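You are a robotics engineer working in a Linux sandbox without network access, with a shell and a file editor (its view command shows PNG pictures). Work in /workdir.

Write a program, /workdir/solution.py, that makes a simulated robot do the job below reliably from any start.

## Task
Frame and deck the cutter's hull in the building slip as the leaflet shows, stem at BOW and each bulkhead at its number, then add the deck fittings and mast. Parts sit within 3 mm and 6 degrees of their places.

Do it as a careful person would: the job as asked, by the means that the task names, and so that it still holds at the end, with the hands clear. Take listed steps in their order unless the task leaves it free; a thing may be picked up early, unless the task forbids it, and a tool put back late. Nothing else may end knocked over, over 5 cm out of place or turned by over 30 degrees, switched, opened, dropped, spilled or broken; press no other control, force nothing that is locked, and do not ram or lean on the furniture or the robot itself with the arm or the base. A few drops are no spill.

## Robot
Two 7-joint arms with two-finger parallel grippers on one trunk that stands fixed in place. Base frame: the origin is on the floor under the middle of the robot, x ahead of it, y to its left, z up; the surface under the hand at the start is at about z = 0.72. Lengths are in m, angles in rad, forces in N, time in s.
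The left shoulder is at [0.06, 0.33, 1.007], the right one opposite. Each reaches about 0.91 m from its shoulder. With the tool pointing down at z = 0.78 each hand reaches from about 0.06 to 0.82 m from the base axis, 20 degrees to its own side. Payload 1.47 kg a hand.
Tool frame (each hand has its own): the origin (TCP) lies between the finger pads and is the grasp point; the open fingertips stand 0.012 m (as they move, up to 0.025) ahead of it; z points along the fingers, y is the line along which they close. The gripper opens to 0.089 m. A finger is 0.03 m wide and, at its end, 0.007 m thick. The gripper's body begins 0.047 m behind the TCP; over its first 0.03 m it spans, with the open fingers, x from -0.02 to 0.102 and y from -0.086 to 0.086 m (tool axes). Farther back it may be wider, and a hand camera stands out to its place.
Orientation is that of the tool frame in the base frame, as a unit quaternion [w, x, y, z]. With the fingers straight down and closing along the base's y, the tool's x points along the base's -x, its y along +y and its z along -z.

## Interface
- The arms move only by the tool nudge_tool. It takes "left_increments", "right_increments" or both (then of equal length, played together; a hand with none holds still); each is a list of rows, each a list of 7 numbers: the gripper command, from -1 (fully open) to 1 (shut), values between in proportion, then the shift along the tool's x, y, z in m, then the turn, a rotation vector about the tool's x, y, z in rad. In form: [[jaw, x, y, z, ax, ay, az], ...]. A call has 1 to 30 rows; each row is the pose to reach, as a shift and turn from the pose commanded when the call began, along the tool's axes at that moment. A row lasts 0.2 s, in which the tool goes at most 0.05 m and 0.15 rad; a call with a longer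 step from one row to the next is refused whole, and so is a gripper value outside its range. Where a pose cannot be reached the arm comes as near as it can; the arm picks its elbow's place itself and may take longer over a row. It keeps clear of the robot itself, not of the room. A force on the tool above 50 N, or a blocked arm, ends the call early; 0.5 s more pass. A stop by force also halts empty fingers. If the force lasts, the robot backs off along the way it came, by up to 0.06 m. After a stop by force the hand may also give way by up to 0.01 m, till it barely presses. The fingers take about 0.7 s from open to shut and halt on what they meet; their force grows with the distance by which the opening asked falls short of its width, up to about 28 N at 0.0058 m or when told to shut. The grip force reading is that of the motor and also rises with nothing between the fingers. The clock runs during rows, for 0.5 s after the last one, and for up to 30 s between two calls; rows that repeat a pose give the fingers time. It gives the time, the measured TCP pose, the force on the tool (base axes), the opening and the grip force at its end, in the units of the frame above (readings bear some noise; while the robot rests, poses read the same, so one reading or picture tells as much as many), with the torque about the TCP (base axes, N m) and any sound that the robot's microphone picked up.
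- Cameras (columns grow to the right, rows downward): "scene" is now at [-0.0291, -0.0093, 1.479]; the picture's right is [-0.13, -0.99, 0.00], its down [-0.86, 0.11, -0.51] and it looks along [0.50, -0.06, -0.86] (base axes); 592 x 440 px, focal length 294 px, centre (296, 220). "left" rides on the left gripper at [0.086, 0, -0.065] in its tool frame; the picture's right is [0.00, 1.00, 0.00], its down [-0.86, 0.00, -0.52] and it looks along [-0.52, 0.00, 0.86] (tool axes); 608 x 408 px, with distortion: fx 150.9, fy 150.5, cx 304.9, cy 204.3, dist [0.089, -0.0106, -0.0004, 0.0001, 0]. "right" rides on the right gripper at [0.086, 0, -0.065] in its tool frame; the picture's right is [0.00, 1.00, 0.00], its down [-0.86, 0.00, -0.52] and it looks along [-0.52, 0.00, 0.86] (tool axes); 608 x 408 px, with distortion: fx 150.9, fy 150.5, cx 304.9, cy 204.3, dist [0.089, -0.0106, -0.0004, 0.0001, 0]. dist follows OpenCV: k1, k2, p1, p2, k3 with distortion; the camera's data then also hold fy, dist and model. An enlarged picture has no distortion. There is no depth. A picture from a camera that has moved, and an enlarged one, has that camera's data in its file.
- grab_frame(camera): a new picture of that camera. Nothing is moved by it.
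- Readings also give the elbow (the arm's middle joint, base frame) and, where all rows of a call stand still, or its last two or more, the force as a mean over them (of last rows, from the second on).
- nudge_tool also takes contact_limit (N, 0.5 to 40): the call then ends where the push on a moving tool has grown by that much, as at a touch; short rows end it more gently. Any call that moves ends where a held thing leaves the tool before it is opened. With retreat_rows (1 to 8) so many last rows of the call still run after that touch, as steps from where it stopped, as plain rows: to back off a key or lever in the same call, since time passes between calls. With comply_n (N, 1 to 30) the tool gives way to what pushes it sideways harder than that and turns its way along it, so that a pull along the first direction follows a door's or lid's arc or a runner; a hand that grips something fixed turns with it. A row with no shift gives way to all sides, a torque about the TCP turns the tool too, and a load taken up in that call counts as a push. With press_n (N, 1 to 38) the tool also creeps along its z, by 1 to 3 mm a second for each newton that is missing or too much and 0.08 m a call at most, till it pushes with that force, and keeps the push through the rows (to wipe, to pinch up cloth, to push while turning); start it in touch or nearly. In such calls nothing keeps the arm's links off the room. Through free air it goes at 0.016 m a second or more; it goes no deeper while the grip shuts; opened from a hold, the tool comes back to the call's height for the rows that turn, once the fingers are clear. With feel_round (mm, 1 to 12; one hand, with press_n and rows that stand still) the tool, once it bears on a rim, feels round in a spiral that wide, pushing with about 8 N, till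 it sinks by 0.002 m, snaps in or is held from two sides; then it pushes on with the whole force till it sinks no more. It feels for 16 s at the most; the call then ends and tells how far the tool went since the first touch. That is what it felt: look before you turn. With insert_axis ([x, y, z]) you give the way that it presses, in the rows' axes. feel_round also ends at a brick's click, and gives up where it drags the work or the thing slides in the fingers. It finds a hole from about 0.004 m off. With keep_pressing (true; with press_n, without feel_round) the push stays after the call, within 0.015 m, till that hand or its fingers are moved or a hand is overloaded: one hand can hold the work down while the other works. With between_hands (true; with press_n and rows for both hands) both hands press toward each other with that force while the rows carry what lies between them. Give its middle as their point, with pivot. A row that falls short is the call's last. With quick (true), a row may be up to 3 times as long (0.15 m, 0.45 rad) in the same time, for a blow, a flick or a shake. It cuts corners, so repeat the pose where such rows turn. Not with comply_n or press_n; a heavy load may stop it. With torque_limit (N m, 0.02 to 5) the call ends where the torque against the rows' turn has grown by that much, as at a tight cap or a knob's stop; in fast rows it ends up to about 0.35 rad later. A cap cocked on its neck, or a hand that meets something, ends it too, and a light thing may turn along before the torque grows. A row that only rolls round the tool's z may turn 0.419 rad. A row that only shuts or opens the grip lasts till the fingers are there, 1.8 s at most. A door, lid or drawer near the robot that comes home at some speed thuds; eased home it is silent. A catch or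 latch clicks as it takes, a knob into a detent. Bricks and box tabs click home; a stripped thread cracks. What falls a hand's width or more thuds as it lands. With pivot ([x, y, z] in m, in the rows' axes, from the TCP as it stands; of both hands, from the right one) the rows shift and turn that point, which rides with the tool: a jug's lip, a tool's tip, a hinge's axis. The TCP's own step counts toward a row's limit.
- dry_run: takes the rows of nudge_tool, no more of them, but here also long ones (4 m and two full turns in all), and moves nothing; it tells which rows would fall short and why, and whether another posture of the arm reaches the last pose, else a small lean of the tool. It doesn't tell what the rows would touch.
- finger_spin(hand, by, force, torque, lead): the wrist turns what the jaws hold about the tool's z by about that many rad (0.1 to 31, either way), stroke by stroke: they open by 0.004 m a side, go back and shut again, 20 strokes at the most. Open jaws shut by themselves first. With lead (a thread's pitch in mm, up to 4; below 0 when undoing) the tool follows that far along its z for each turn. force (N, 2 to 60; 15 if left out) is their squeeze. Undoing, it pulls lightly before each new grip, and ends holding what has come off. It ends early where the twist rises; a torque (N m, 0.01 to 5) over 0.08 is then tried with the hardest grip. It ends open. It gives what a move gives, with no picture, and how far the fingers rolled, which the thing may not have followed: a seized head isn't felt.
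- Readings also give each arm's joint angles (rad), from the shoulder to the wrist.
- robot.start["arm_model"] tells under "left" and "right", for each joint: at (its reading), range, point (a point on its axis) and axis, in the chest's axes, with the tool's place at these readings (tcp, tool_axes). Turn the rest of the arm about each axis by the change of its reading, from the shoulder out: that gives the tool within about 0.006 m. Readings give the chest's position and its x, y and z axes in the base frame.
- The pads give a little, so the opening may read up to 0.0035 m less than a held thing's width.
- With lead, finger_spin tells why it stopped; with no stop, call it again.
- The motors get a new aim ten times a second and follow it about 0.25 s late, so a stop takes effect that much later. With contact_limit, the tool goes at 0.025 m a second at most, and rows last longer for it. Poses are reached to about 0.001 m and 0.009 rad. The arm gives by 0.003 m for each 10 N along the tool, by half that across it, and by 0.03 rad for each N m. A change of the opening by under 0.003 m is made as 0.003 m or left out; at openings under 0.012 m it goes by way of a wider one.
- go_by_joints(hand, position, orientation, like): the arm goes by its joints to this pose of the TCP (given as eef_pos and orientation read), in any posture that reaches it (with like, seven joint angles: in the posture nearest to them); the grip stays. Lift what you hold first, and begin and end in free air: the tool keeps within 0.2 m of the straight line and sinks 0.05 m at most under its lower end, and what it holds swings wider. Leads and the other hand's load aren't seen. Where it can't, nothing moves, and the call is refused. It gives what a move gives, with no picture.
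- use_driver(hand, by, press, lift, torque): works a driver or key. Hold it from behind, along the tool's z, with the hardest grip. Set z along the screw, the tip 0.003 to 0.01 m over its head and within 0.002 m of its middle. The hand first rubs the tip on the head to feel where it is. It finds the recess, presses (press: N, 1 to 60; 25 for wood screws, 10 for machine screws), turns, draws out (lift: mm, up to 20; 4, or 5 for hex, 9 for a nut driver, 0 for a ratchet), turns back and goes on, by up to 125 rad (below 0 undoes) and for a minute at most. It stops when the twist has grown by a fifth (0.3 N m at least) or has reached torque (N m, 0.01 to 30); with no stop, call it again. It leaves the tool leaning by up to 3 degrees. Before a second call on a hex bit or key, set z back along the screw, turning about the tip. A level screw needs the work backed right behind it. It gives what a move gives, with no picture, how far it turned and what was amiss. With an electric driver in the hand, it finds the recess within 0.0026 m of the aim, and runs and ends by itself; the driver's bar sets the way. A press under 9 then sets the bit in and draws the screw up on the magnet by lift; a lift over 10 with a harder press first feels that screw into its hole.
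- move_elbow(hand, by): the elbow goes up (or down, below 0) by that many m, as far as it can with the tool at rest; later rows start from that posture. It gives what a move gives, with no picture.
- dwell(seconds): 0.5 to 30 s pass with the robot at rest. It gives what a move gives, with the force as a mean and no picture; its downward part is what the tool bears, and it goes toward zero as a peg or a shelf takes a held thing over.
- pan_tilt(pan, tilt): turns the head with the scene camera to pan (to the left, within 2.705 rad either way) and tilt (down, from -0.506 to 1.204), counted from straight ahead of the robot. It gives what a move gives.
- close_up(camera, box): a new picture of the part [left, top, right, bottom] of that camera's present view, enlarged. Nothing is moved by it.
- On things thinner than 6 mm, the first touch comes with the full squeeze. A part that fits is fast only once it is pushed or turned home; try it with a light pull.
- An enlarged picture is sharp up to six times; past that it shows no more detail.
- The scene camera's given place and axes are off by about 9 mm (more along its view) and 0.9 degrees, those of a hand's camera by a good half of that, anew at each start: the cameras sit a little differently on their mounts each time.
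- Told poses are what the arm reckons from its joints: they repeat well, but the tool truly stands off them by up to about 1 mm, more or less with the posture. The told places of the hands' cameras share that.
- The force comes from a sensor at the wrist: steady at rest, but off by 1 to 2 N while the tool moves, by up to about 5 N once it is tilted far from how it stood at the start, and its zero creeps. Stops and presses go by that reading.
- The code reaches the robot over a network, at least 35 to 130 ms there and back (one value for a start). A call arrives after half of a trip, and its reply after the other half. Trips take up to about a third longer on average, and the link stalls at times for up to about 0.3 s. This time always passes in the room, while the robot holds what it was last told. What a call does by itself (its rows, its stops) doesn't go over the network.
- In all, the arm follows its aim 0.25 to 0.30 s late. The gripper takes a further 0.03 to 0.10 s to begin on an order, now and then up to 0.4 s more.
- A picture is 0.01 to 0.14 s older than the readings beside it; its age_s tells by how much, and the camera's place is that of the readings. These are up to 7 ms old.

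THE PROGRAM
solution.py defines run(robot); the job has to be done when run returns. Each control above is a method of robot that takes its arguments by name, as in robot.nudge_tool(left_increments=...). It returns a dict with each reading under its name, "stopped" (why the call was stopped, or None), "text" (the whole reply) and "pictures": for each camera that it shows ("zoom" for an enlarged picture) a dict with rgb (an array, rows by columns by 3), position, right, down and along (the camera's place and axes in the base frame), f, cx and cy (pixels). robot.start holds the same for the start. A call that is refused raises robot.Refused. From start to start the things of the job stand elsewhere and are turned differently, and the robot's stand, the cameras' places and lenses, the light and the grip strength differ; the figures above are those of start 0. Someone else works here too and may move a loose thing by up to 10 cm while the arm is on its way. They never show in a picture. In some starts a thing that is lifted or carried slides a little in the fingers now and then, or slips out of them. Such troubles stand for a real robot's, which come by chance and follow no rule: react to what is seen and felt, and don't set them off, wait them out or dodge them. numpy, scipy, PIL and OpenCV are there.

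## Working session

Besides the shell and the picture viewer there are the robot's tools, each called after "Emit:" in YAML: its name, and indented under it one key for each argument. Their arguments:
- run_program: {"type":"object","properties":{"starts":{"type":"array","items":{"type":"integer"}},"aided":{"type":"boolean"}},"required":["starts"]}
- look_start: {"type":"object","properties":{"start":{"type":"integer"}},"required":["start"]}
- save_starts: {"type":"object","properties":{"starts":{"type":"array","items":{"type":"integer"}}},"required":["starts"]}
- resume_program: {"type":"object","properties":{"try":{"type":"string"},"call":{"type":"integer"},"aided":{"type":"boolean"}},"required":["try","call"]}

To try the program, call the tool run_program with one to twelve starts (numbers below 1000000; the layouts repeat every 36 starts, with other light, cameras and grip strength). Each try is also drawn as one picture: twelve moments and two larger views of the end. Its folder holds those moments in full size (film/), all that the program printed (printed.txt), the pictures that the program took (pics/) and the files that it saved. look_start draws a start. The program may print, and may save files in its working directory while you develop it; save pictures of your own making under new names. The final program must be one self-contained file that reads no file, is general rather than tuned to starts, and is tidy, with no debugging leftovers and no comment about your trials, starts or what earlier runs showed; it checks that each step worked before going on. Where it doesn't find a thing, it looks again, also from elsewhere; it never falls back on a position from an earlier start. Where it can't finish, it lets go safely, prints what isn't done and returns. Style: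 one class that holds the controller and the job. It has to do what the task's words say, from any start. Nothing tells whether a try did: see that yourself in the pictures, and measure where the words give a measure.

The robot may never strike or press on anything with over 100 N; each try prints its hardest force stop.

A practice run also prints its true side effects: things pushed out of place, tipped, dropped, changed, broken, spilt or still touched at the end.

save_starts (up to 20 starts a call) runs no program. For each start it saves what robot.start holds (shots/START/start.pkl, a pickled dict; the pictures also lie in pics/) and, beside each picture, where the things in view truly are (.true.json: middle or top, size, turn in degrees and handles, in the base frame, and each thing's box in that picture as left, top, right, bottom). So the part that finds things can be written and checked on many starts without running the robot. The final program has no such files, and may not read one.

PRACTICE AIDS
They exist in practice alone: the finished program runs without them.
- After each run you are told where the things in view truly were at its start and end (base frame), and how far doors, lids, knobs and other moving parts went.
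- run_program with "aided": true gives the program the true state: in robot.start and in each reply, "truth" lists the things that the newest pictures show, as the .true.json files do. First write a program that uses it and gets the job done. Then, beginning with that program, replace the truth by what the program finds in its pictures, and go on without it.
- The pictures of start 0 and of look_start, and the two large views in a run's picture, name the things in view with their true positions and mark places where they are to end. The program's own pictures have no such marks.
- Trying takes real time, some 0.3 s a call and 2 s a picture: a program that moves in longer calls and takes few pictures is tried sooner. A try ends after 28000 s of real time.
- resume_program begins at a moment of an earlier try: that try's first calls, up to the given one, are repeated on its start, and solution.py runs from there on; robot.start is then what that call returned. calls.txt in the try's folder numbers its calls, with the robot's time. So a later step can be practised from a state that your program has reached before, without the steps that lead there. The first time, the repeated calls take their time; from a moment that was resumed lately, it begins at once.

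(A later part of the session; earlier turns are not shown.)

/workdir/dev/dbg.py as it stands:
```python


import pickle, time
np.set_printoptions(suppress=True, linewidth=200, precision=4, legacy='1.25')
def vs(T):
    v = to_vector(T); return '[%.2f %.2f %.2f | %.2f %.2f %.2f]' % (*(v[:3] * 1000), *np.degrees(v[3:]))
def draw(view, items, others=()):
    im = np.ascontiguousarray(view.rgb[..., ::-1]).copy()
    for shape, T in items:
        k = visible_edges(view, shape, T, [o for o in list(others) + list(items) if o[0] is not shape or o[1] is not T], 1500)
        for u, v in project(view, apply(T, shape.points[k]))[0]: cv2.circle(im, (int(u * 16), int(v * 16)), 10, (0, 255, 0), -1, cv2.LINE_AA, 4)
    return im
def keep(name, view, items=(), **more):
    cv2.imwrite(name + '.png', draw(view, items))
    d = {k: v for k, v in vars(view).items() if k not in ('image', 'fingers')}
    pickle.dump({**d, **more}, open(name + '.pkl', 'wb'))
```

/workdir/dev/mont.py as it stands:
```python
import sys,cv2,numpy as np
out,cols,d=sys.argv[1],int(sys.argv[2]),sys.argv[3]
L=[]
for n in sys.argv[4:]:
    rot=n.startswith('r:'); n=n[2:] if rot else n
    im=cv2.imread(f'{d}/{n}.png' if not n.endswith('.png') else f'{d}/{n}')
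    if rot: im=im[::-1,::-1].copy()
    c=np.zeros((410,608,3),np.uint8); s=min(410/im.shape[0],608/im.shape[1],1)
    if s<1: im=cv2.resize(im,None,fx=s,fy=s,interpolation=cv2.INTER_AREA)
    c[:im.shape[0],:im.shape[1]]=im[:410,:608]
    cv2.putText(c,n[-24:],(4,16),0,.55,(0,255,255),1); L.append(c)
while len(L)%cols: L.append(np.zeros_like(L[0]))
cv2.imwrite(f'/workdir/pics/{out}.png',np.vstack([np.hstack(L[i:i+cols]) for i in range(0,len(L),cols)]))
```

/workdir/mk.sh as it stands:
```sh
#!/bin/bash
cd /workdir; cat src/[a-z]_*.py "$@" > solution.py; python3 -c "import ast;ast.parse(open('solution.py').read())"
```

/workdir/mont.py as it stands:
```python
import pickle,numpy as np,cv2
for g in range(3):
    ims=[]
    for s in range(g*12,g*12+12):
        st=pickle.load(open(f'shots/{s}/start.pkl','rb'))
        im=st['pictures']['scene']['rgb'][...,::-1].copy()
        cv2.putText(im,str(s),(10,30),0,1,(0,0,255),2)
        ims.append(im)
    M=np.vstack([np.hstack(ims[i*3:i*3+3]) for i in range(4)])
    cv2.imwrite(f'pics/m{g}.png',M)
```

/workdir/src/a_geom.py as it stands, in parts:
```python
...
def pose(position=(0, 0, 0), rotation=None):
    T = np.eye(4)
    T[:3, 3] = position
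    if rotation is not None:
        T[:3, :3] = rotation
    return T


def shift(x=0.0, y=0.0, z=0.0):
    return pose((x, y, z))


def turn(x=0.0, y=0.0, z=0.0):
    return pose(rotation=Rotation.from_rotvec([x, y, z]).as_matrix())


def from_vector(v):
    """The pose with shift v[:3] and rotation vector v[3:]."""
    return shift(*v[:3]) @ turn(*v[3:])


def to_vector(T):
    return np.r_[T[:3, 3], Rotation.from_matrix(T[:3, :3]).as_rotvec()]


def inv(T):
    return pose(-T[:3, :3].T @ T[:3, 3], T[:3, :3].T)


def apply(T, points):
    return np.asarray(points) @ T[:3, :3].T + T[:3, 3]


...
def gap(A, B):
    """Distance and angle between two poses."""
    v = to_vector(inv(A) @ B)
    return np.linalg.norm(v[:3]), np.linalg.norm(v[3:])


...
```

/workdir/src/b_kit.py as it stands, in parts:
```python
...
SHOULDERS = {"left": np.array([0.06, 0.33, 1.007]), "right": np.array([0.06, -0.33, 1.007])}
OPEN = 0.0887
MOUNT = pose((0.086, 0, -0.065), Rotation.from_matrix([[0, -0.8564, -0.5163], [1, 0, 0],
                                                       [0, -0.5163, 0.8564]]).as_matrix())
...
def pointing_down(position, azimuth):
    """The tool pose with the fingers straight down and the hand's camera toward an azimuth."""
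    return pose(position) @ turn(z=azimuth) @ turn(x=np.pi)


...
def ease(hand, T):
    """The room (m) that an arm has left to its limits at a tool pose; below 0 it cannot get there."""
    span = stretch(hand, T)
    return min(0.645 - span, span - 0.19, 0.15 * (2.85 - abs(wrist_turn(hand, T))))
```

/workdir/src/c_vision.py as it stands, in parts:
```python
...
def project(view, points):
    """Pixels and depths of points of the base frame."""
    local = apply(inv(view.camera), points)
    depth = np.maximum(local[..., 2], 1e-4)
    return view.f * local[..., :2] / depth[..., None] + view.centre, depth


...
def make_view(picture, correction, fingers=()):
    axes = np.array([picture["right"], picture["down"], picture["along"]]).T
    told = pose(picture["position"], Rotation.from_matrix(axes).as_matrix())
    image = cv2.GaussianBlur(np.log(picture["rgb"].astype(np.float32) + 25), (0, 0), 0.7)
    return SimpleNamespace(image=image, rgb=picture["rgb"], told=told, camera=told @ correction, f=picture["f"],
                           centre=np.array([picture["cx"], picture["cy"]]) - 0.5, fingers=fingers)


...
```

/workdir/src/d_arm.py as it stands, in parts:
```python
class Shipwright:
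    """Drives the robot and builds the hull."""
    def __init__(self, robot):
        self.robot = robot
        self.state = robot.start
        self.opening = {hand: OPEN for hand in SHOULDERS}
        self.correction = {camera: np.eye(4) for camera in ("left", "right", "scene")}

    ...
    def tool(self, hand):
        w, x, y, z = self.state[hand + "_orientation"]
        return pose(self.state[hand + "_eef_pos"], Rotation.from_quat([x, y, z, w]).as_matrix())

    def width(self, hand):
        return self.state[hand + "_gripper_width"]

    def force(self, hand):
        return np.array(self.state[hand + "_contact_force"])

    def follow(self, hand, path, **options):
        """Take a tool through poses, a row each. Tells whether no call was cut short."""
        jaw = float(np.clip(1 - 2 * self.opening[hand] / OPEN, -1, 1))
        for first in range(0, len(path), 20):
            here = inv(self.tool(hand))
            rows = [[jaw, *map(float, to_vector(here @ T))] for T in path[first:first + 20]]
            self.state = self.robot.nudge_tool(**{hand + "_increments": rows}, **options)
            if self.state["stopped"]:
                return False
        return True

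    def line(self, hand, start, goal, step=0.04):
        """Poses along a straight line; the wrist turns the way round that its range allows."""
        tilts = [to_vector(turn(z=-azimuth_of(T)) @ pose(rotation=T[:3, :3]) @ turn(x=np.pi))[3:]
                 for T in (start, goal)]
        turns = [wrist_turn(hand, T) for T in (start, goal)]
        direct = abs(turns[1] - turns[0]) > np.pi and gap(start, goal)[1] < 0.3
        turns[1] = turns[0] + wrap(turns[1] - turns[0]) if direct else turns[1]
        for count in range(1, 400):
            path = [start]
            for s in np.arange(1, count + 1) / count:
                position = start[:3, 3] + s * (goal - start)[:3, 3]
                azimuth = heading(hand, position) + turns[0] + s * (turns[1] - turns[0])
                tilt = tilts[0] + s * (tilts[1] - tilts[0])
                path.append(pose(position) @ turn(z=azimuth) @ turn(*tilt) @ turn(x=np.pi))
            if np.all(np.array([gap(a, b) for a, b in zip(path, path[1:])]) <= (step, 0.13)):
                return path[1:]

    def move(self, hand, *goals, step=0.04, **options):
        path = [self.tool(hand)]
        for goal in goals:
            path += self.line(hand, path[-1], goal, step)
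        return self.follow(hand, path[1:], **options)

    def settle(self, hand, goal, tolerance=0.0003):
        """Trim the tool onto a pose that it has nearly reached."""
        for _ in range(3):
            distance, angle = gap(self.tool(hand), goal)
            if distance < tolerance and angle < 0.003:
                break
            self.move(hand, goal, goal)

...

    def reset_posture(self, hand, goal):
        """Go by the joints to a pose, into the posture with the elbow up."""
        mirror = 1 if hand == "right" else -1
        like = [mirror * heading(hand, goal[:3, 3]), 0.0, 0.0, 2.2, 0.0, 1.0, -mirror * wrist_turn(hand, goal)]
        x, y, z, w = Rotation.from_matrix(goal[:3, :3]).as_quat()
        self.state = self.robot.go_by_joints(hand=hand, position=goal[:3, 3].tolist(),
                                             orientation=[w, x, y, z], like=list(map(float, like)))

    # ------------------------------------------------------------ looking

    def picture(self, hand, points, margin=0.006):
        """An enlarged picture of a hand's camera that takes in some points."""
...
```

View /workdir/pics/a.png

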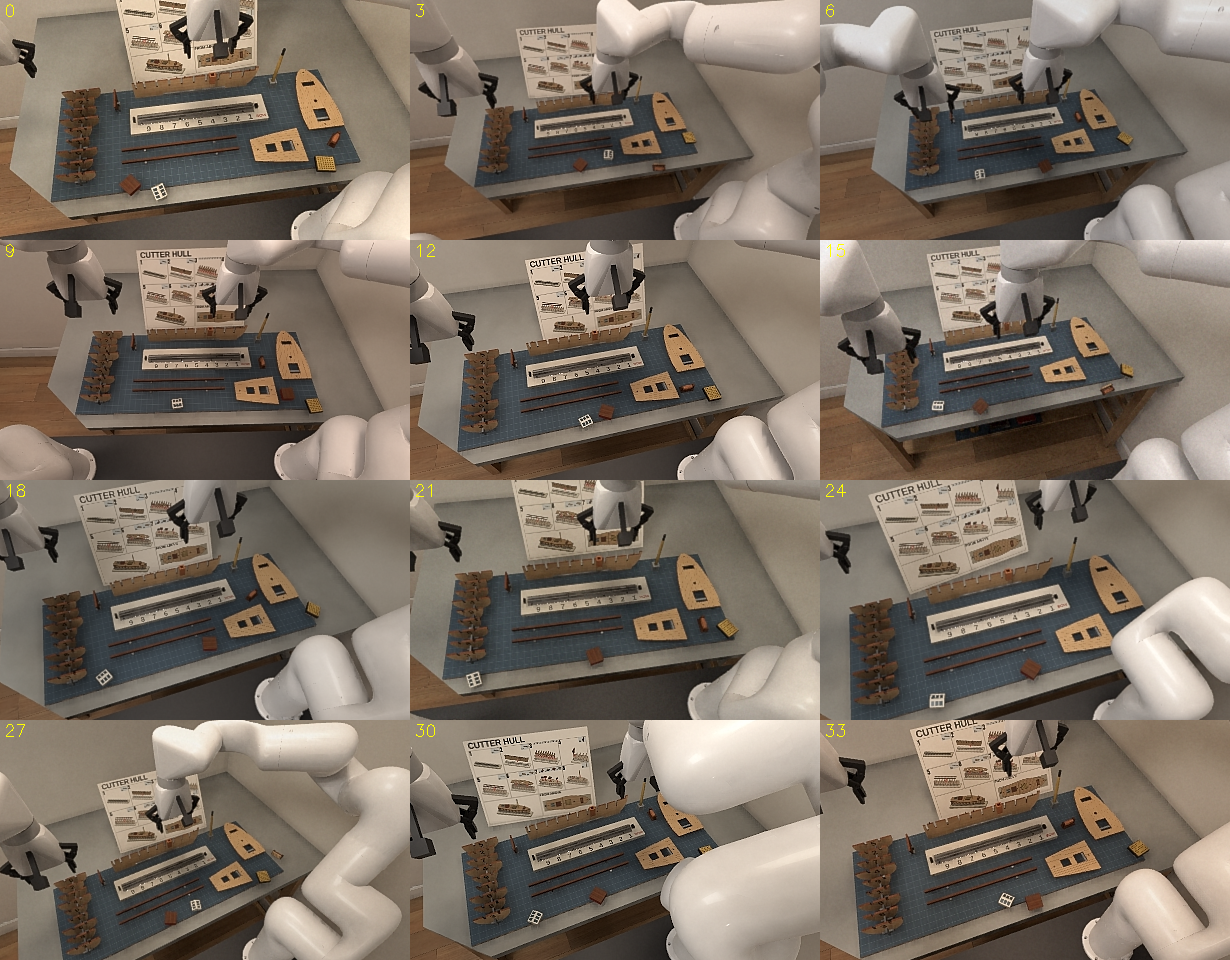

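```bash
cd /workdir; head -c 5500 runs/008_start0/printed.txt; echo; echo ......; grep -v '^$' runs/007_start0/printed.txt | sed -n 1,200p | cut -c1-220 | grep -v -E '^(left_|right_|chest|head|time)' | head -70
```

```text
first [-0.40 -0.30 0.00 | 0.00 0.11 0.23] [-0.40 -0.10 -0.20 | 0.00 0.11 0.11]
big [-0.60 0.00 0.70 | 0.00 -0.11 0.11] [-0.50 0.00 0.30 | 0.00 0.11 0.11] [-0.50 0.00 0.30 | 0.00 0.11 0.11] [-0.50 0.00 0.30 | 0.00 0.11 0.11] [-0.50 0.00 0.30 | 0.00 0.11 0.11]
(0, 0, -0.03) [-0.10 0.00 -0.80 | 0.00 0.11 0.11] [0.20 0.30 0.20 | 0.00 0.11 0.11]
(0, 0, -0.003) [0.30 0.20 0.40 | 0.00 0.11 0.11] [0.30 0.20 0.30 | 0.00 0.11 0.11]
(0, 0, -0.003) [0.50 0.20 -0.10 | 0.11 0.11 0.11] [0.20 0.30 0.30 | 0.00 0.11 0.11]
(0, 0, -0.003) [-0.30 -0.10 0.20 | 0.00 0.11 0.11] [-0.40 -0.30 0.20 | 0.00 0.11 0.11]
(0, 0, -0.003) [-0.20 -0.40 -0.50 | 0.11 0.11 0.11] [-0.60 -0.10 0.60 | 0.00 0.11 0.11]
(0.0005, 0, 0) [0.20 0.20 0.30 | 0.00 0.11 0.11] [0.10 0.10 0.20 | 0.00 0.11 0.11]
(0.0005, 0, 0) [-0.40 0.10 0.30 | 0.00 0.11 0.11] [-0.40 0.10 0.30 | 0.00 0.11 0.11]
(-0.0005, 0, 0) [0.10 0.10 0.30 | 0.00 0.11 0.11] [0.10 0.10 0.30 | 0.00 0.11 0.11]
(-0.0005, 0, 0) [0.60 0.10 0.30 | 0.00 0.11 0.11] [0.60 0.10 0.30 | 0.00 0.11 0.11]
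(0, 0.0005, 0) [0.60 0.60 0.30 | 0.00 0.11 0.11] [0.60 0.60 0.20 | 0.00 0.11 0.11]
(0, 0.0005, 0) [-0.50 -0.20 0.40 | 0.00 0.11 0.11] [-0.40 -0.10 0.30 | 0.00 0.11 0.11]
(0, -0.0005, 0) [-0.40 -0.60 0.30 | 0.00 0.11 0.11] [-0.40 -0.60 0.30 | 0.00 0.11 0.11]
(0, -0.0005, 0) [-0.30 0.00 0.20 | 0.00 0.11 0.11] [-0.40 -0.10 0.20 | 0.00 0.11 0.11]
(0, 0, 0) [-0.40 -0.10 0.20 | 0.00 0.11 0.11] [-0.40 -0.20 0.20 | 0.00 0.11 0.11]
(0, 0, 0) [-0.40 -0.10 0.20 | 0.00 0.11 0.11] [-0.40 -0.10 0.20 | 0.00 0.11 0.11]
(0, 0, 0.04) [-0.60 0.80 0.30 | 0.00 0.11 0.11] [-0.20 0.50 0.10 | 0.00 0.11 0.11]
CL (0, 0, -0.02) [-0.10 0.00 0.20 | 0.00 0.11 0.11] [0.00 0.00 0.00 | 0.00 0.11 0.11] 46.7
CL (0, 0, -0.003) [0.10 -0.10 0.00 | 0.00 0.11 0.11] [0.10 -0.10 -0.20 | 0.00 0.11 0.11] 48.5
CL (0, 0, -0.003) [0.00 0.00 0.20 | 0.00 0.11 0.11] [0.00 0.00 -0.10 | 0.00 0.11 0.11] 50.4
CL (0, 0, -0.003) [0.30 0.30 0.20 | 0.00 -0.00 0.11] [0.50 0.20 -0.10 | 0.00 0.11 0.11] 52.2
CL (0, 0, -0.003) [0.10 -0.10 -0.20 | 0.00 0.11 0.11] [0.10 -0.10 -0.40 | 0.00 0.11 0.11] 54.1
CL (0, 0, 0.03) [-0.30 0.10 0.20 | 0.11 0.11 0.11] [-0.30 0.10 0.40 | 0.00 0.11 0.11] 56.9
comply (0, 0, -0.02) [-0.20 0.10 0.10 | 0.00 0.11 0.11] [0.00 0.10 -0.30 | 0.00 0.11 0.11] 59.6
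comply (0, 0, -0.005) [0.00 0.10 0.50 | 0.00 -0.00 0.11] [0.10 0.00 0.10 | 0.00 0.11 0.11] 62.2
comply (0, 0, 0.025) [-0.20 0.10 -0.30 | 0.00 0.11 0.11] [-0.20 0.10 -0.20 | 0.00 0.11 0.11] 64.9
right -1.57 0 [-0.70 -0.20 -0.07 | 0.04 0.21 -0.00] 0.92688847 [0.456, 0.03, 0.038, 2.274, 0.0, 0.84, 2.063]
right -1.57 0.45 [-0.56 -0.06 -0.19 | 0.02 0.11 0.07] 0.93015456 [0.585, 0.22, 0.082, 2.03, -0.393, 1.208, 2.438]
right -1.57 -0.3 [-0.39 0.04 0.71 | 0.03 0.12 -0.02] 0.9187771 [0.391, -0.028, 0.007, 2.382, 0.419, 0.714, 1.66]
right 0 0 [-0.13 -0.60 0.31 | 0.08 0.18 0.02] 0.88302034 [0.476, -0.136, 0.091, 2.461, 0.021, 0.815, 0.553]
right 0 0.45 [-0.39 -0.74 0.03 | -0.04 0.24 0.06] 0.9124115 [0.305, -0.328, 0.326, 2.765, -0.473, 0.358, 1.056]
right 1.57 0 [0.09 -0.27 -0.30 | -0.02 0.06 0.04] 0.90513766 [0.764, 0.028, -0.271, 2.274, 0.01, 0.843, -1.089]
right 1.57 0.45 [0.09 -0.08 -0.14 | -0.04 0.13 0.02] 0.93291456 [0.693, -0.038, -0.342, 2.419, 0.656, 0.703, -1.717]
right 1.57 -0.3 [0.05 0.02 0.03 | 0.00 0.09 0.02] 0.9503931 [0.89, 0.152, -0.295, 2.115, -0.227, 1.066, -0.846]
left -1.57 0 [0.18 -1.85 0.03 | -0.05 0.14 0.01] 0.81739104 [0.225, 0.367, 0.588, 1.895, -0.244, 0.946, -0.642]
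left -1.57 0.45 [-0.34 -1.64 -0.11 | 0.07 0.01 0.07] 0.87380844 [-0.129, 0.269, 0.827, 2.194, 0.325, 0.508, -1.183]
left -1.57 -0.3 [0.78 -1.79 0.46 | -0.04 0.30 -0.01] 0.83899975 [0.442, 0.534, 0.503, 1.611, -0.445, 1.328, -0.487]
left 0 0 [0.74 -1.94 -0.28 | -0.21 0.08 0.02] 0.81346387 [0.48, 0.202, 0.379, 2.072, -0.094, 0.885, 0.908]
left 0 0.45 [0.78 -2.12 -0.68 | -0.14 0.09 0.05] 0.8188258 [0.609, 0.077, 0.328, 2.307, -0.707, 0.602, 1.499]
left 1.57 0 [1.06 -0.90 0.22 | -0.10 -0.05 -0.00] 0.90915895 [0.567, 0.323, 0.213, 1.89, -0.094, 0.941, 2.393]
left 1.57 0.45 [1.46 -0.58 -0.35 | -0.21 0.18 0.06] 0.6872267 [0.74, 0.595, 0.188, 1.468, -0.372, 1.464, 2.601]
left 1.57 -0.3 [0.06 -0.99 0.73 | -0.08 -0.09 -0.04] 0.88908803 [0.361, 0.227, 0.346, 2.107, 0.258, 0.646, 2.07]

......
[[ 0.     -0.8564 -0.5163  0.086 ]
 [ 1.      0.      0.      0.    ]
 [ 0.     -0.5163  0.8564 -0.065 ]
 [ 0.      0.      0.      1.    ]] [[-0.0007 -0.8562 -0.5167  0.0864]
 [ 1.     -0.0009  0.0003 -0.0004]
 [-0.0007 -0.5167  0.8562 -0.0652]
 [ 0.      0.      0.      1.    ]]
[0.286, -0.318, 0.052, 2.269, 0.019, 1.185, 1.901]
keel [0.20 -0.51 0.26 | 0.06 0.06 -0.02] 0.95984113 257
at [0.36 -0.22 0.15 | -0.02 0.02 0.15] [-0.1 -0.2 -0.1]
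right joints allow a turn about the tool's z of: [4.887, -2.618]
None [ 0.  -0.1 -0.8] 0.0047
[ 0.3 -0.3 -0.7] [0.05, 0.05, 0.0]
inhand [-0.14 0.15 0.73 | 0.13 0.25 -0.05] 0.9037863 234
slip [0.18 -0.20 -0.05 | -0.07 -0.05 -0.00] 0.9159351 135
0.012 [-0.51 0.48 12.57 | 0.11 0.21 0.27] [ 0.2 -0.1 -0.8] [0.03, 0.0, 0.0] None []
0.009 [0.36 -0.20 8.62 | 0.27 -0.11 0.11] [ 0.5 -0.4 -0.8] [-0.01, 0.0, -0.07] None []
0.006 [-0.14 -0.25 6.22 | -0.37 -0.11 0.11] [ 1.3  0.1 -0.6] [0.03, -0.05, 0.02] None []
0.003 [-0.05 0.11 2.00 | 0.19 -0.19 0.11] [ 0.1 -0.3 -0.5] [0.04, 0.02, 0.01] None []
0.001 [-0.21 0.45 1.99 | 0.36 0.30 -0.22] [-0.1 -0.4 -0.6] [-0.03, 0.04, 0.1] None []
0 [0.37 0.10 0.44 | -0.37 0.05 -0.14] [-0.1 -1.2  2. ] [0.17, 0.0, 0.08] None []
-0.001 [0.36 0.24 0.43 | 0.19 -0.03 -0.05] [-0.5 -1.9  4.8] [-0.11, 0.04, -0.01] None []
-0.002 [0.27 0.57 0.44 | -0.21 0.05 -0.05] [-1.  -2.6  7.8] [0.0, 0.06, 0.06] None []
right joints allow a turn about the tool's z of: [4.189, -2.094]
seated [0.09 -0.23 0.61 | 0.30 0.15 0.13] 0.8438643 [0.18 -0.09 -0.19 | 0.01 0.05 -0.01]
bulk [-2.08 -0.55 1.31 | -0.60 -0.07 0.20] 0.923408 88
at [0.28 0.73 -0.54 | 0.17 0.29 0.28] [ 0.1 -0.1  0.2]
0.0047 [2.7 0.1 0.1]
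None [0.  0.2 0. ] 0.0047
[0.326, 0.248, 0.471, 2.026, -0.143, 0.897, 0.866]
inhand [-0.77 0.33 0.10 | 0.18 -0.46 0.15] 0.713812 115 [0.0236 0.0676 0.118  2.6195 3.73   0.7838]
keel [0.97 -1.34 0.09 | 0.54 0.13 0.03] 0.87057257 551 [0.0619 0.1181 0.093  1.913  1.3013 0.6347]
0.052 [-0.11 -1.81 54.99 | -0.38 0.20 -0.21] [0.7 1.4 3.5] [0.07, -0.04, 0.04] None []
0.047 [0.33 0.81 43.98 | 0.42 -0.03 -0.10] [ 0.2  0.1 -0.1] [-0.01, 0.04, 0.0] None []
0.035 [-0.09 -0.24 35.66 | -0.03 0.09 -0.10] [0.3 0.  0.1] [0.0, 0.06, 0.0] None []
0.027 [-0.20 0.24 26.56 | -0.03 0.09 -0.10] [ 0.2 -0.1 -0.3] [0.02, 0.03, 0.01] None []
0.022 [-0.15 0.36 22.41 | -0.15 -0.37 0.47] [ 0.4  0.2 -0.1] [-0.03, 0.07, 0.0] None []
0.015 [0.48 -0.86 14.65 | -0.03 0.09 -0.10] [-0.1  0.2 -0.1] [-0.02, -0.01, -0.01] None []
0.008 [-0.28 -0.60 8.11 | 0.31 0.09 0.01] [ 1.4  0.7 -0.3] [-0.01, -0.06, 0.02] None []
0.003 [-0.08 -0.18 3.50 | -0.15 -0.03 0.02] [ 2.5 -0.3  0.2] [-0.02, -0.14, 0.01] None []
0.001 [-0.28 0.04 1.25 | -0.26 -0.03 0.02] [2.7 0.2 1.7] [-0.02, -0.11, 0.02] None []
0 [-0.28 0.14 1.26 | -0.26 -0.03 0.02] [1.5 0.8 3.9] [0.01, -0.19, 0.03] None []
-0.001 [-0.39 0.06 1.07 | 0.20 0.09 0.01] [0.9 0.6 6.9] [0.05, -0.16, 0.01] None []
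-0.002 [-0.28 0.36 0.47 | 0.20 -0.03 0.01] [-1.9  2.4 11.4] [0.06, -0.17, 0.04] None []
seated [-0.09 3.18 -0.84 | 1.62 0.04 0.09] 0.8827351
```

```bash
cd /workdir; python3 - <<'E'
s=open('src/d_arm.py').read()
a=s.index('    def follow'); b=s.index('    def line')
s=s[:a]+'''    def follow(self, hand, path, **options):
        """Take a tool through poses, a row each. Tells whether it got to the last one."""
        jaw = float(np.clip(1 - 2 * self.opening[hand] / OPEN, -1, 1))
        for first in range(0, len(path), 28):
            part = path[first:first + 28]
            rows = [[jaw, *map(float, to_vector(inv(self.aim[hand]) @ T))] for T in part]
            self.state = self.robot.nudge_tool(**{hand + "_increments": rows}, **options)
            distance, angle = gap(self.tool(hand), part[-1])
            if self.state["stopped"] or distance > 0.008 or angle > 0.06:
                self.aim[hand] = self.tool(hand)
                return False
            self.aim[hand] = part[-1]
        return True

'''+s[b:]
s=s.replace('''        path = [self.tool(hand)]
        for goal''','''        path = [self.aim[hand]]
        for goal''')
a=s.index('    def settle'); b=s.index('    def reset_posture')
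s=s[:a]+'''    def settle(self, hand):
        """Let a tool in free air come to rest, and trim it onto its aim."""
        goal = self.aim[hand]
        for _ in range(3):
            self.follow(hand, [goal] * 2)
            miss = to_vector(inv(goal) @ self.tool(hand))
            if np.linalg.norm(miss[:3]) < 0.0008 and np.linalg.norm(miss[3:]) < 0.006:
                self.aim[hand] = goal @ from_vector(miss / 3)
                break
            self.aim[hand] = goal @ from_vector(miss * 0.8)

    def grip(self, hand, opening):
        self.opening[hand] = opening
        self.follow(hand, [self.aim[hand]] * 2)

'''+s[b:]
s=s.replace('''like=list(map(float, like)))
''','''like=list(map(float, like)))
        self.aim[hand] = goal
''')
s=s.replace('''        self.opening = {hand''','''        self.aim = {hand: self.tool(hand) for hand in SHOULDERS}
        self.opening = {hand''')
open('src/d_arm.py','w').write(s)
E
cat >> dev/dbg.py <<'E'
def scene_zoom(w, point, size=.15):
    p = w.robot.grab_frame(camera='scene')['pictures']['scene']; v = make_view(p, np.eye(4))
    (u, r), d = project(v, np.array(point)); h = max(size / 2 * v.f / d, 37)
    z = w.robot.close_up(camera='scene', box=[int(max(0, u - h * 1.345)), int(max(0, r - h)), int(min(592, u + h * 1.345)), int(min(440, r + h))])
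    return make_view(z['pictures']['zoom'], np.eye(4))
E
cat > dev/e3.py <<'E'
def run(robot):
    w=Shipwright(robot)
    w.correction['right']=from_vector(np.array([-.72,-.98,12.6,2.8,1.79,5.66])/1000)
    w.correction['left']=from_vector(np.array([4.1,-2.04,-1.39,10.8,.05,-8.62])/1000)
    w.reset_posture('left',pointing_down([.25,.52,1.0],0))
    w.reset_posture('right',pointing_down([.2,-.62,1.0],-np.pi/2))
    w.state=robot.pan_tilt(pan=-.2,tilt=1.0); print(w.state['text'])
    keep('scene',make_view(robot.grab_frame(camera='scene')['pictures']['scene'],np.eye(4)))
    for i,y in enumerate((.15,-.1,-.38)): keep(f'scene{i}',scene_zoom(w,[.42,y,.74],.42))
    h='right'
    for name,P in(('wind',[.325,-.42,.74]),('grat',[.262,-.385,.735]),('comp',[.237,.095,.735]),('sky',[.227,.038,.735])):
        for i,(az,tilt,dist) in enumerate([(-1.57,.5,.19),(-1.57,-.3,.19),(-.7,-.3,.19),(0,-.3,.19),(.8,-.3,.19),(1.57,-.3,.19)]):
            az+=0 if P[1]<0 else .8
            T=pointing_down(P,az)@turn(y=tilt)@pose(rotation=MOUNT[:3,:3])@shift(z=-dist)@inv(MOUNT)
            if ease(h,T)<0: print('skip',name,i); continue
            if i==0: w.move(h,shift(z=.05)@T)
            ok=w.move(h,T); w.settle(h); print(name,i,ok,T[:3,3],w.state[h+'_elbow'],vs(inv(T)@w.tool(h)))
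            keep(f'{name}{i}',w.picture(h,np.array(P)+[[.04,0,0],[-.04,0,0],[0,.04,0],[0,-.04,0]]),width=w.width(h))
    w.move(h,pointing_down([.36,-.2,1.0],0))
    for i,(az,tilt) in enumerate([(-1.57,-.6),(-2.6,-.6),(1.57,-.6)]):
        P=[.54,-.365,.83]
        T=pointing_down(P,az)@turn(y=tilt)@pose(rotation=MOUNT[:3,:3])@shift(z=-.26)@inv(MOUNT)
        if ease(h,T)<0 or i==2: print('skip',i,T[:3,3]); continue
        ok=w.move(h,shift(z=1.02-T[2,3])@T,T); w.settle(h); print('mast',i,ok,T[:3,3]); keep(f'mast{i}',w.picture(h,np.array([[.54,-.365,.72],[.54,-.365,.92]])),width=w.width(h))
        w.move(h,shift(z=1.02-T[2,3])@T)
    w.move(h,pointing_down([.3,-.5,1.0],0))
    h='left'; w.state=robot.pan_tilt(pan=.25,tilt=.85)
    for k,n in enumerate([3,8,6,1,9,4,7,2,5,0]):
        B=shift(.286+.034*k,.245,.783) if n else shift(.515,.143,.783)@turn(z=np.pi/2)
        G=pointing_down([0,0,-.008+.0246],-np.pi/2)
        w.opening[h]=.02
        w.move(h,shift(z=.1)@B@G,B@G); w.settle(h); w.grip(h,0); print(n,w.width(h),w.force(h))
        w.move(h,shift(z=.03)@B@G,step=.01,contact_limit=10); w.move(h,shift(z=.15)@B@G)
        S=shift(.30,.10,1.08)@turn(y=.65)@pointing_down([0,0,0],-np.pi/2)
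        ok=w.move(h,S); w.settle(h); print(ok,vs(inv(S)@w.tool(h)),w.state[h+'_elbow'])
        v=scene_zoom(w,apply(w.tool(h),[0,0,.04]),.11); keep(f'bulk{n}',v,hand=w.tool(h))
        w.move(h,shift(z=.15)@B@G,shift(z=.04)@B@G); w.settle(h); ok=w.move(h,shift(z=.001)@B@G,step=.01,contact_limit=6); print(ok,w.state['stopped'],vs(inv(B@G)@w.tool(h)))
        w.grip(h,.02); w.move(h,shift(z=.1)@B@G)
E
./mk.sh dev/dbg.py dev/e3.py
```

```text
(no output)
```

Emit:
run_program:
  starts: [0]
  aided: true

```text
start 0: the program ran to its end; ended at 339 s after 262 calls; force stops 0; side effects: none; picture: runs/009_start0/film.png
truly, at the start (base frame, m): false keel middle [0.548, -0.105, 0.77], turned -90.0 degrees; bulkhead middle [0.388, 0.245, 0.756], turned 0.0 degrees; bulkhead middle [0.524, 0.245, 0.756], turned 0.0 degrees; bulkhead middle [0.286, 0.245, 0.756], turned 0.0 degrees; bulkhead middle [0.456, 0.245, 0.756], turned 0.0 degrees; bulkhead middle [0.558, 0.245, 0.756], turned 0.0 degrees; bulkhead middle [0.354, 0.245, 0.756], turned 0.0 degrees; bulkhead middle [0.49, 0.245, 0.756], turned 0.0 degrees; bulkhead middle [0.32, 0.245, 0.756], turned 0.0 degrees; bulkhead middle [0.422, 0.245, 0.756], turned 0.0 degrees; transom middle [0.515, 0.143, 0.756], turned -90.0 degrees; deck stringer middle [0.358, -0.032, 0.742], turned -90.0 degrees; deck stringer middle [0.32, -0.032, 0.742], turned -90.0 degrees; aft deck middle [0.307, -0.303, 0.743], turned -90.0 degrees; fore deck middle [0.462, -0.462, 0.743], turned 0.0 degrees; skylight middle [0.227, 0.038, 0.736], turned 18.0 degrees
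truly, at the end (base frame, m): false keel middle [0.548, -0.105, 0.77], turned -90.0 degrees; bulkhead middle [0.388, 0.245, 0.756], turned 0.0 degrees; bulkhead middle [0.524, 0.245, 0.756], turned 0.0 degrees; bulkhead middle [0.286, 0.245, 0.756], turned 0.0 degrees; bulkhead middle [0.45, 0.246, 0.757], turned -89.0 degrees; bulkhead middle [0.558, 0.245, 0.756], turned 0.0 degrees; bulkhead middle [0.354, 0.245, 0.756], turned 0.0 degrees; bulkhead middle [0.488, 0.245, 0.757], turned 1.0 degrees; bulkhead middle [0.32, 0.245, 0.756], turned 0.0 degrees; bulkhead middle [0.42, 0.245, 0.756], turned 0.0 degrees; transom middle [0.515, 0.143, 0.756], turned -90.0 degrees; deck stringer middle [0.358, -0.032, 0.742], turned -90.0 degrees; deck stringer middle [0.32, -0.032, 0.742], turned -90.0 degrees; aft deck middle [0.307, -0.303, 0.743], turned -90.0 degrees; fore deck middle [0.462, -0.462, 0.743], turned 0.0 degrees; skylight middle [0.227, 0.038, 0.736], turned 18.0 degrees
8266] [0.0169, -0.1981, 1.27] [-0.21 0.57 0.41 | 0.08 -0.07 0.03]
sky 1 True [0.256  0.0099 0.8248] [0.0941, -0.296, 1.3009] [-0.37 0.12 -0.54 | -0.06 -0.05 -0.16]
sky 2 True [0.2672 0.042  0.8248] [0.076, -0.202, 1.275] [0.55 -0.32 0.43 | 0.04 0.04 -0.07]
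sky 3 True [0.2552 0.067  0.8248] [0.0701, -0.174, 1.26] [0.15 0.10 -0.28 | 0.16 0.27 -0.01]
sky 4 True [0.2258 0.0784 0.8248] [0.054, -0.1811, 1.2638] [0.18 -0.01 -0.39 | -0.15 -0.14 0.06]
sky 5 True [0.198  0.0662 0.8248] [0.053, -0.2259, 1.286] [-0.09 -0.50 -0.62 | 0.10 0.01 -0.02]
mast 0 True [ 0.5401 -0.4938  0.9329]
mast 1 True [ 0.4296 -0.4314  0.9329]
skip 2 [ 0.5401 -0.2362  0.9329]
3 0.0047 [0.2 0.1 0.1]
True [0.20 0.16 -0.38 | -0.22 -0.13 -0.13] [0.0912, 0.307, 1.302]
True None [0.20 0.60 -1.00 | 0.24 0.24 0.16]
8 0.0047 [ 0.2 -0.1  0. ]
True [-0.30 -0.20 0.10 | 0.07 0.00 -0.26] [0.0891, 0.3069, 1.3019]
True None [0.00 -0.20 -0.90 | -0.08 0.24 0.16]
6 0.0047 [ 0.  -0.1 -0.1]
True [-0.50 1.02 0.15 | 0.47 0.15 0.05] [0.086, 0.3061, 1.303]
True None [0.10 0.30 -1.10 | 0.24 -0.08 0.00]
1 0.0047 [ 0.1 -0.1 -0.1]
True [0.00 0.32 0.24 | -0.04 -0.05 0.15] [0.089, 0.3061, 1.302]
True None [-0.10 -0.20 -1.40 | -0.08 -0.08 -0.16]
9 0.0051 [ 0.2 -0.3  0.1]
True [-0.20 -0.06 0.08 | 0.07 -0.00 0.26] [0.088, 0.3051, 1.302]
True None [-0.10 0.10 -1.10 | -0.16 -0.16 0.16]
4 0.0051 [-0.1  0.1 -0.2]
True [0.10 -0.06 0.08 | -0.19 0.10 0.21] [0.0888, 0.3051, 1.302]
False stopped in row 4 (left hand): the force on the tool changed by as much as was asked; the commanded pose now lies on the row's line, as far along as the tool got [0.30 0.20 -11.80 | -0.24 -0.08 -0.16]
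7 0.0131 [-2.3 -0.3  3.9]
True [-0.40 -0.60 0.30 | -0.19 0.21 -0.10] [0.0891, 0.306, 1.302]
True None [0.00 1.00 -0.70 | -0.24 -0.08 0.00]
2 0.0047 [0.2 0.  0.3]
True [0.40 0.26 -0.18 | -0.11 -0.33 -0.28] [0.0899, 0.306, 1.302]
True None [0.20 -0.60 -3.60 | 0.00 0.32 -0.16]
5 0.0051 [0.1 0.2 0.2]
True [-0.70 -0.32 0.26 | 0.04 0.08 0.03] [0.0878, 0.3059, 1.302]
False stopped in row 4 (left hand): the force on the tool changed by as much as was asked; the commanded pose now lies on the row's line, as far along as the tool got [0.20 -1.00 -11.90 | 0.16 -0.32 0.32]
0 0.0051 [0.1 0.1 0. ]
True [-0.40 0.38 -0.34 | -0.29 -0.05 -0.10] [0.0921, 0.309, 1.3018]
False stopped in row 4 (left hand): the force on the tool changed by as much as was asked; the commanded pose now lies on the row's line, as far along as the tool got [0.60 0.70 -10.70 | 0.00 -0.00 0.34]
```

```bash
cd /workdir; head -50 runs/009_start0/printed.txt | cut -c1-200; python3 dev/mont.py a 2 runs/009_start0 wind0 wind1 wind2 wind3 wind4 wind5;  python3 dev/mont.py b 2 runs/009_start0 grat0 grat1 grat3 comp0 comp1 comp4
```

```text
time: 8.4
left_eef_pos: [0.2499, 0.52, 1.0002]
left_orientation: [0.001, 1.0, 0.0, 0.0]
left_contact_force: [0.0, 0.0, -0.2]
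left_wrist_torque: [0.0, 0.01, 0.0]
left_gripper_width: 0.0887
left_finger_force: 0.0
left_joint angles: [-0.754, -0.738, -0.026, 2.566, -0.016, 1.316, -0.768]
left_elbow: [-0.0559, 0.2229, 1.2589]
right_eef_pos: [0.2, -0.6197, 1.0001]
right_orientation: [-0.001, 0.709, -0.705, 0.0]
right_contact_force: [0.0, 0.0, 0.1]
right_wrist_torque: [0.01, 0.0, 0.01]
right_gripper_width: 0.0887
right_finger_force: 0.1
right_joint angles: [-1.131, -0.531, 0.009, 2.436, 0.007, 1.236, 0.44]
right_elbow: [0.017, -0.2371, 1.2859]
chest position: [0.0001, 0.0002, 1.0068]
chest axes: [[1.0, 0.0, 0.0], [0.0, 1.0, 0.0], [0.0, 0.0, 1.0]]
head pan, tilt: [-0.199, 1.0]
wind 0 True [ 0.325  -0.3838  0.8316] [-0.031, -0.1548, 1.23] [0.10 -0.03 -0.11 | 0.23 -0.08 0.02]
wind 1 True [ 0.325  -0.4604  0.8298] [0.068, -0.3021, 1.303] [0.22 0.33 -0.20 | -0.15 -0.06 0.07]
wind 2 True [ 0.3559 -0.446   0.8298] [0.097, -0.338, 1.3021] [0.04 -0.16 0.28 | -0.04 -0.05 0.10]
wind 3 True [ 0.3654 -0.42    0.8298] [0.1, -0.3309, 1.302] [0.50 0.00 0.03 | 0.10 -0.06 -0.13]
wind 4 True [ 0.3532 -0.391   0.8298] [0.0601, -0.288, 1.3019] [-0.57 -0.20 0.26 | -0.02 0.09 -0.09]
wind 5 True [ 0.325  -0.3796  0.8298] [-0.0211, -0.267, 1.286] [0.22 0.07 -0.51 | 0.12 -0.14 0.26]
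skip grat 0
grat 1 True [ 0.262  -0.4254  0.8248] [0.03, -0.2249, 1.284] [-0.05 0.23 0.31 | 0.00 0.12 -0.04]
grat 2 True [ 0.2929 -0.411   0.8248] [0.0521, -0.2751, 1.299] [0.18 -0.57 0.13 | 0.11 0.02 0.08]
grat 3 True [ 0.3024 -0.385   0.8248] [0.0458, -0.2709, 1.2981] [-0.08 -0.10 0.21 | -0.03 -0.06 -0.23]
grat 4 True [ 0.2902 -0.356   0.8248] [-0.011, -0.252, 1.2849] [-0.09 0.24 -0.10 | 0.10 0.12 0.00]
skip grat 5
comp 0 False [0.211  0.1202 0.8266] [-0.0748, -0.1849, 1.2288] [39.13 14.17 -31.32 | 3.22 -2.18 -6.20]
comp 1 True [0.266  0.0669 0.8248] [0.0499, -0.212, 1.2801] [-0.33 -0.16 0.08 | 0.08 0.17 0.18]
comp 2 True [0.2772 0.099  0.8248] [0.0629, -0.1481, 1.243] [-0.33 0.41 -0.13 | -0.18 -0.10 -0.04]
comp 3 True [0.2652 0.124  0.8248] [0.0669, -0.1268, 1.2249] [-0.03 0.03 -0.64 | 0.12 -0.25 -0.05]
comp 4 True [0.2358 0.1354 0.8248] [0.0471, -0.134, 1.231] [-0.49 0.07 -0.50 | 0.20 0.03 0.17]
comp 5 True [0.208  0.1232 0.8248] [0.0359, -0.1769, 1.261] [0.13 -0.15 0.36 | 0.18 -0.02 -0.18]
sky 0 True [0.201  0.0632 0.8266] [0.0169, -0.1981, 1.27] [-0.21 0.57 0.41 | 0.08 -0.07 0.03]
sky 1 True [0.256  0.0099 0.8248] [0.0941, -0.296, 1.3009] [-0.37 0.12 -0.54 | -0.06 -0.05 -0.16]
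sky 2 True [0.2672 0.042  0.8248] [0.076, -0.202, 1.275] [0.55 -0.32 0.43 | 0.04 0.04 -0.07]
sky 3 True [0.2552 0.067  0.8248] [0.0701, -0.174, 1.26] [0.15 0.10 -0.28 | 0.16 0.27 -0.01]
sky 4 True [0.2258 0.0784 0.8248] [0.054, -0.1811, 1.2638] [0.18 -0.01 -0.39 | -0.15 -0.14 0.06]
sky 5 True [0.198  0.0662 0.8248] [0.053, -0.2259, 1.286] [-0.09 -0.50 -0.62 | 0.10 0.01 -0.02]
mast 0 True [ 0.5401 -0.4938  0.9329]
mast 1 True [ 0.4296 -0.4314  0.9329]
skip 2 [ 0.5401 -0.2362  0.9329]
3 0.0047 [0.2 0.1 0.1]
True [0.20 0.16 -0.38 | -0.22 -0.13 -0.13] [0.0912, 0.307, 1.302]
True None [0.20 0.60 -1.00 | 0.24 0.24 0.16][ WARN:0@0.006] global loadsave.cpp:275 findDecoder imread_('runs/009_start0/grat0.png'): can't open/read file: check file path/integrity
Traceback (most recent call last):
  File "/workdir/dev/mont.py", line 8, in <module>
    c=np.zeros((410,608,3),np.uint8); s=min(410/im.shape[0],608/im.shape[1],1)
                                                ^^^^^^^^
AttributeError: 'NoneType' object has no attribute 'shape'
```

View /workdir/pics/a.png

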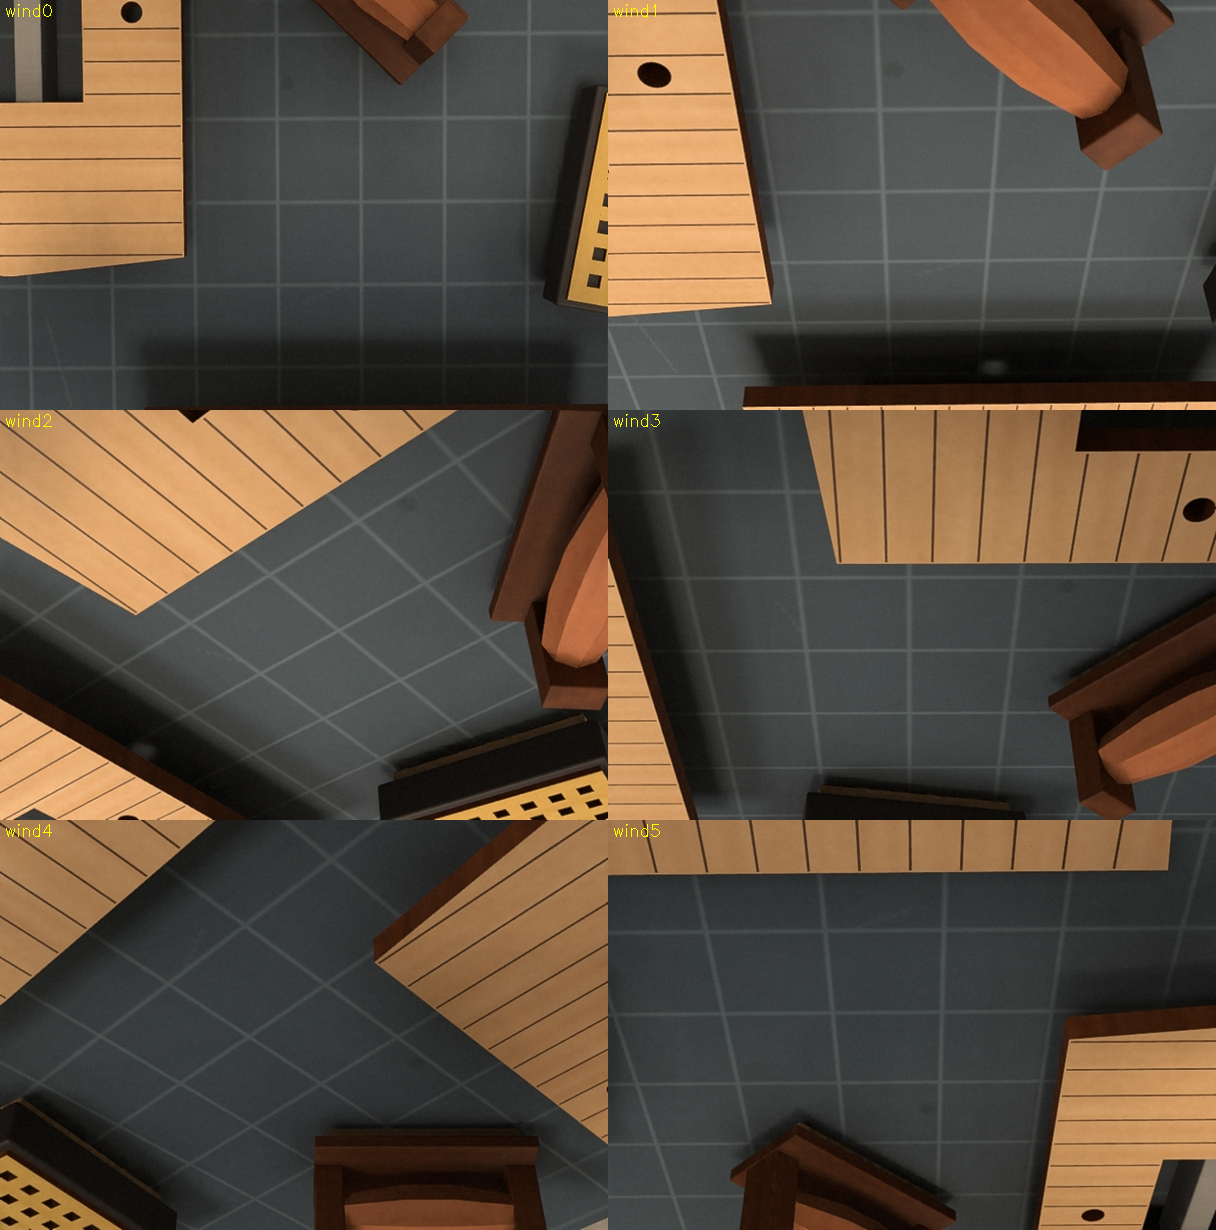

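View /workdir/pics/b.png

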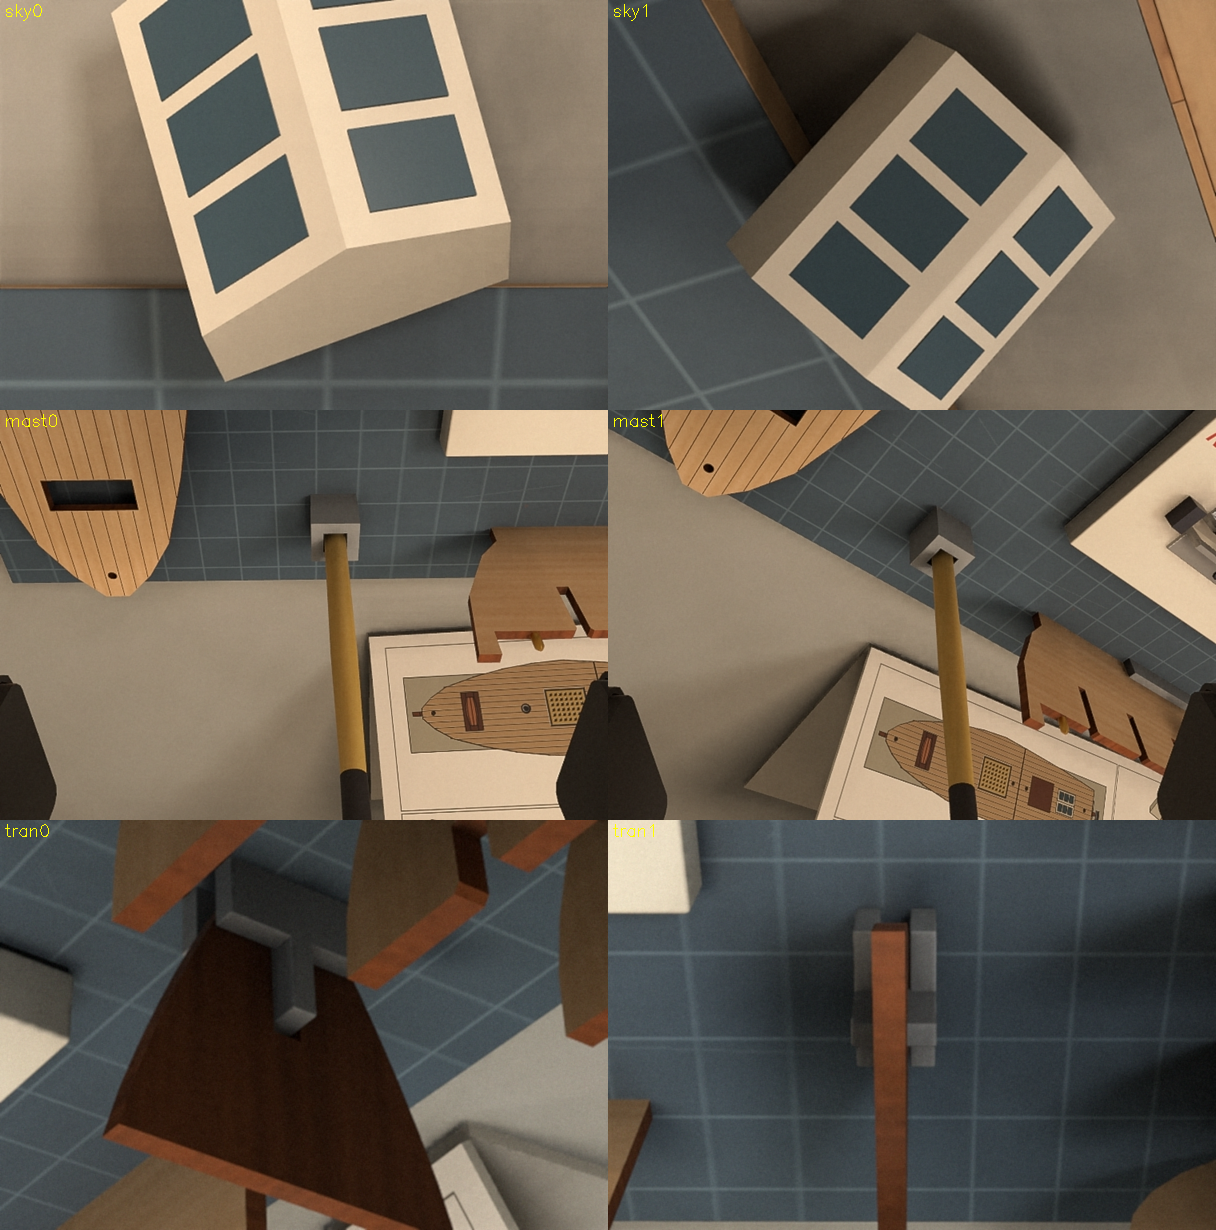

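```bash
cd /workdir; python3 dev/mont.py a 2 runs/009_start0 scene scene0 scene1 scene2;  python3 dev/mont.py b 2 runs/009_start0 bulk1 bulk5 bulk9 bulk0 comp1 grat3
```

```text
(no output)
```

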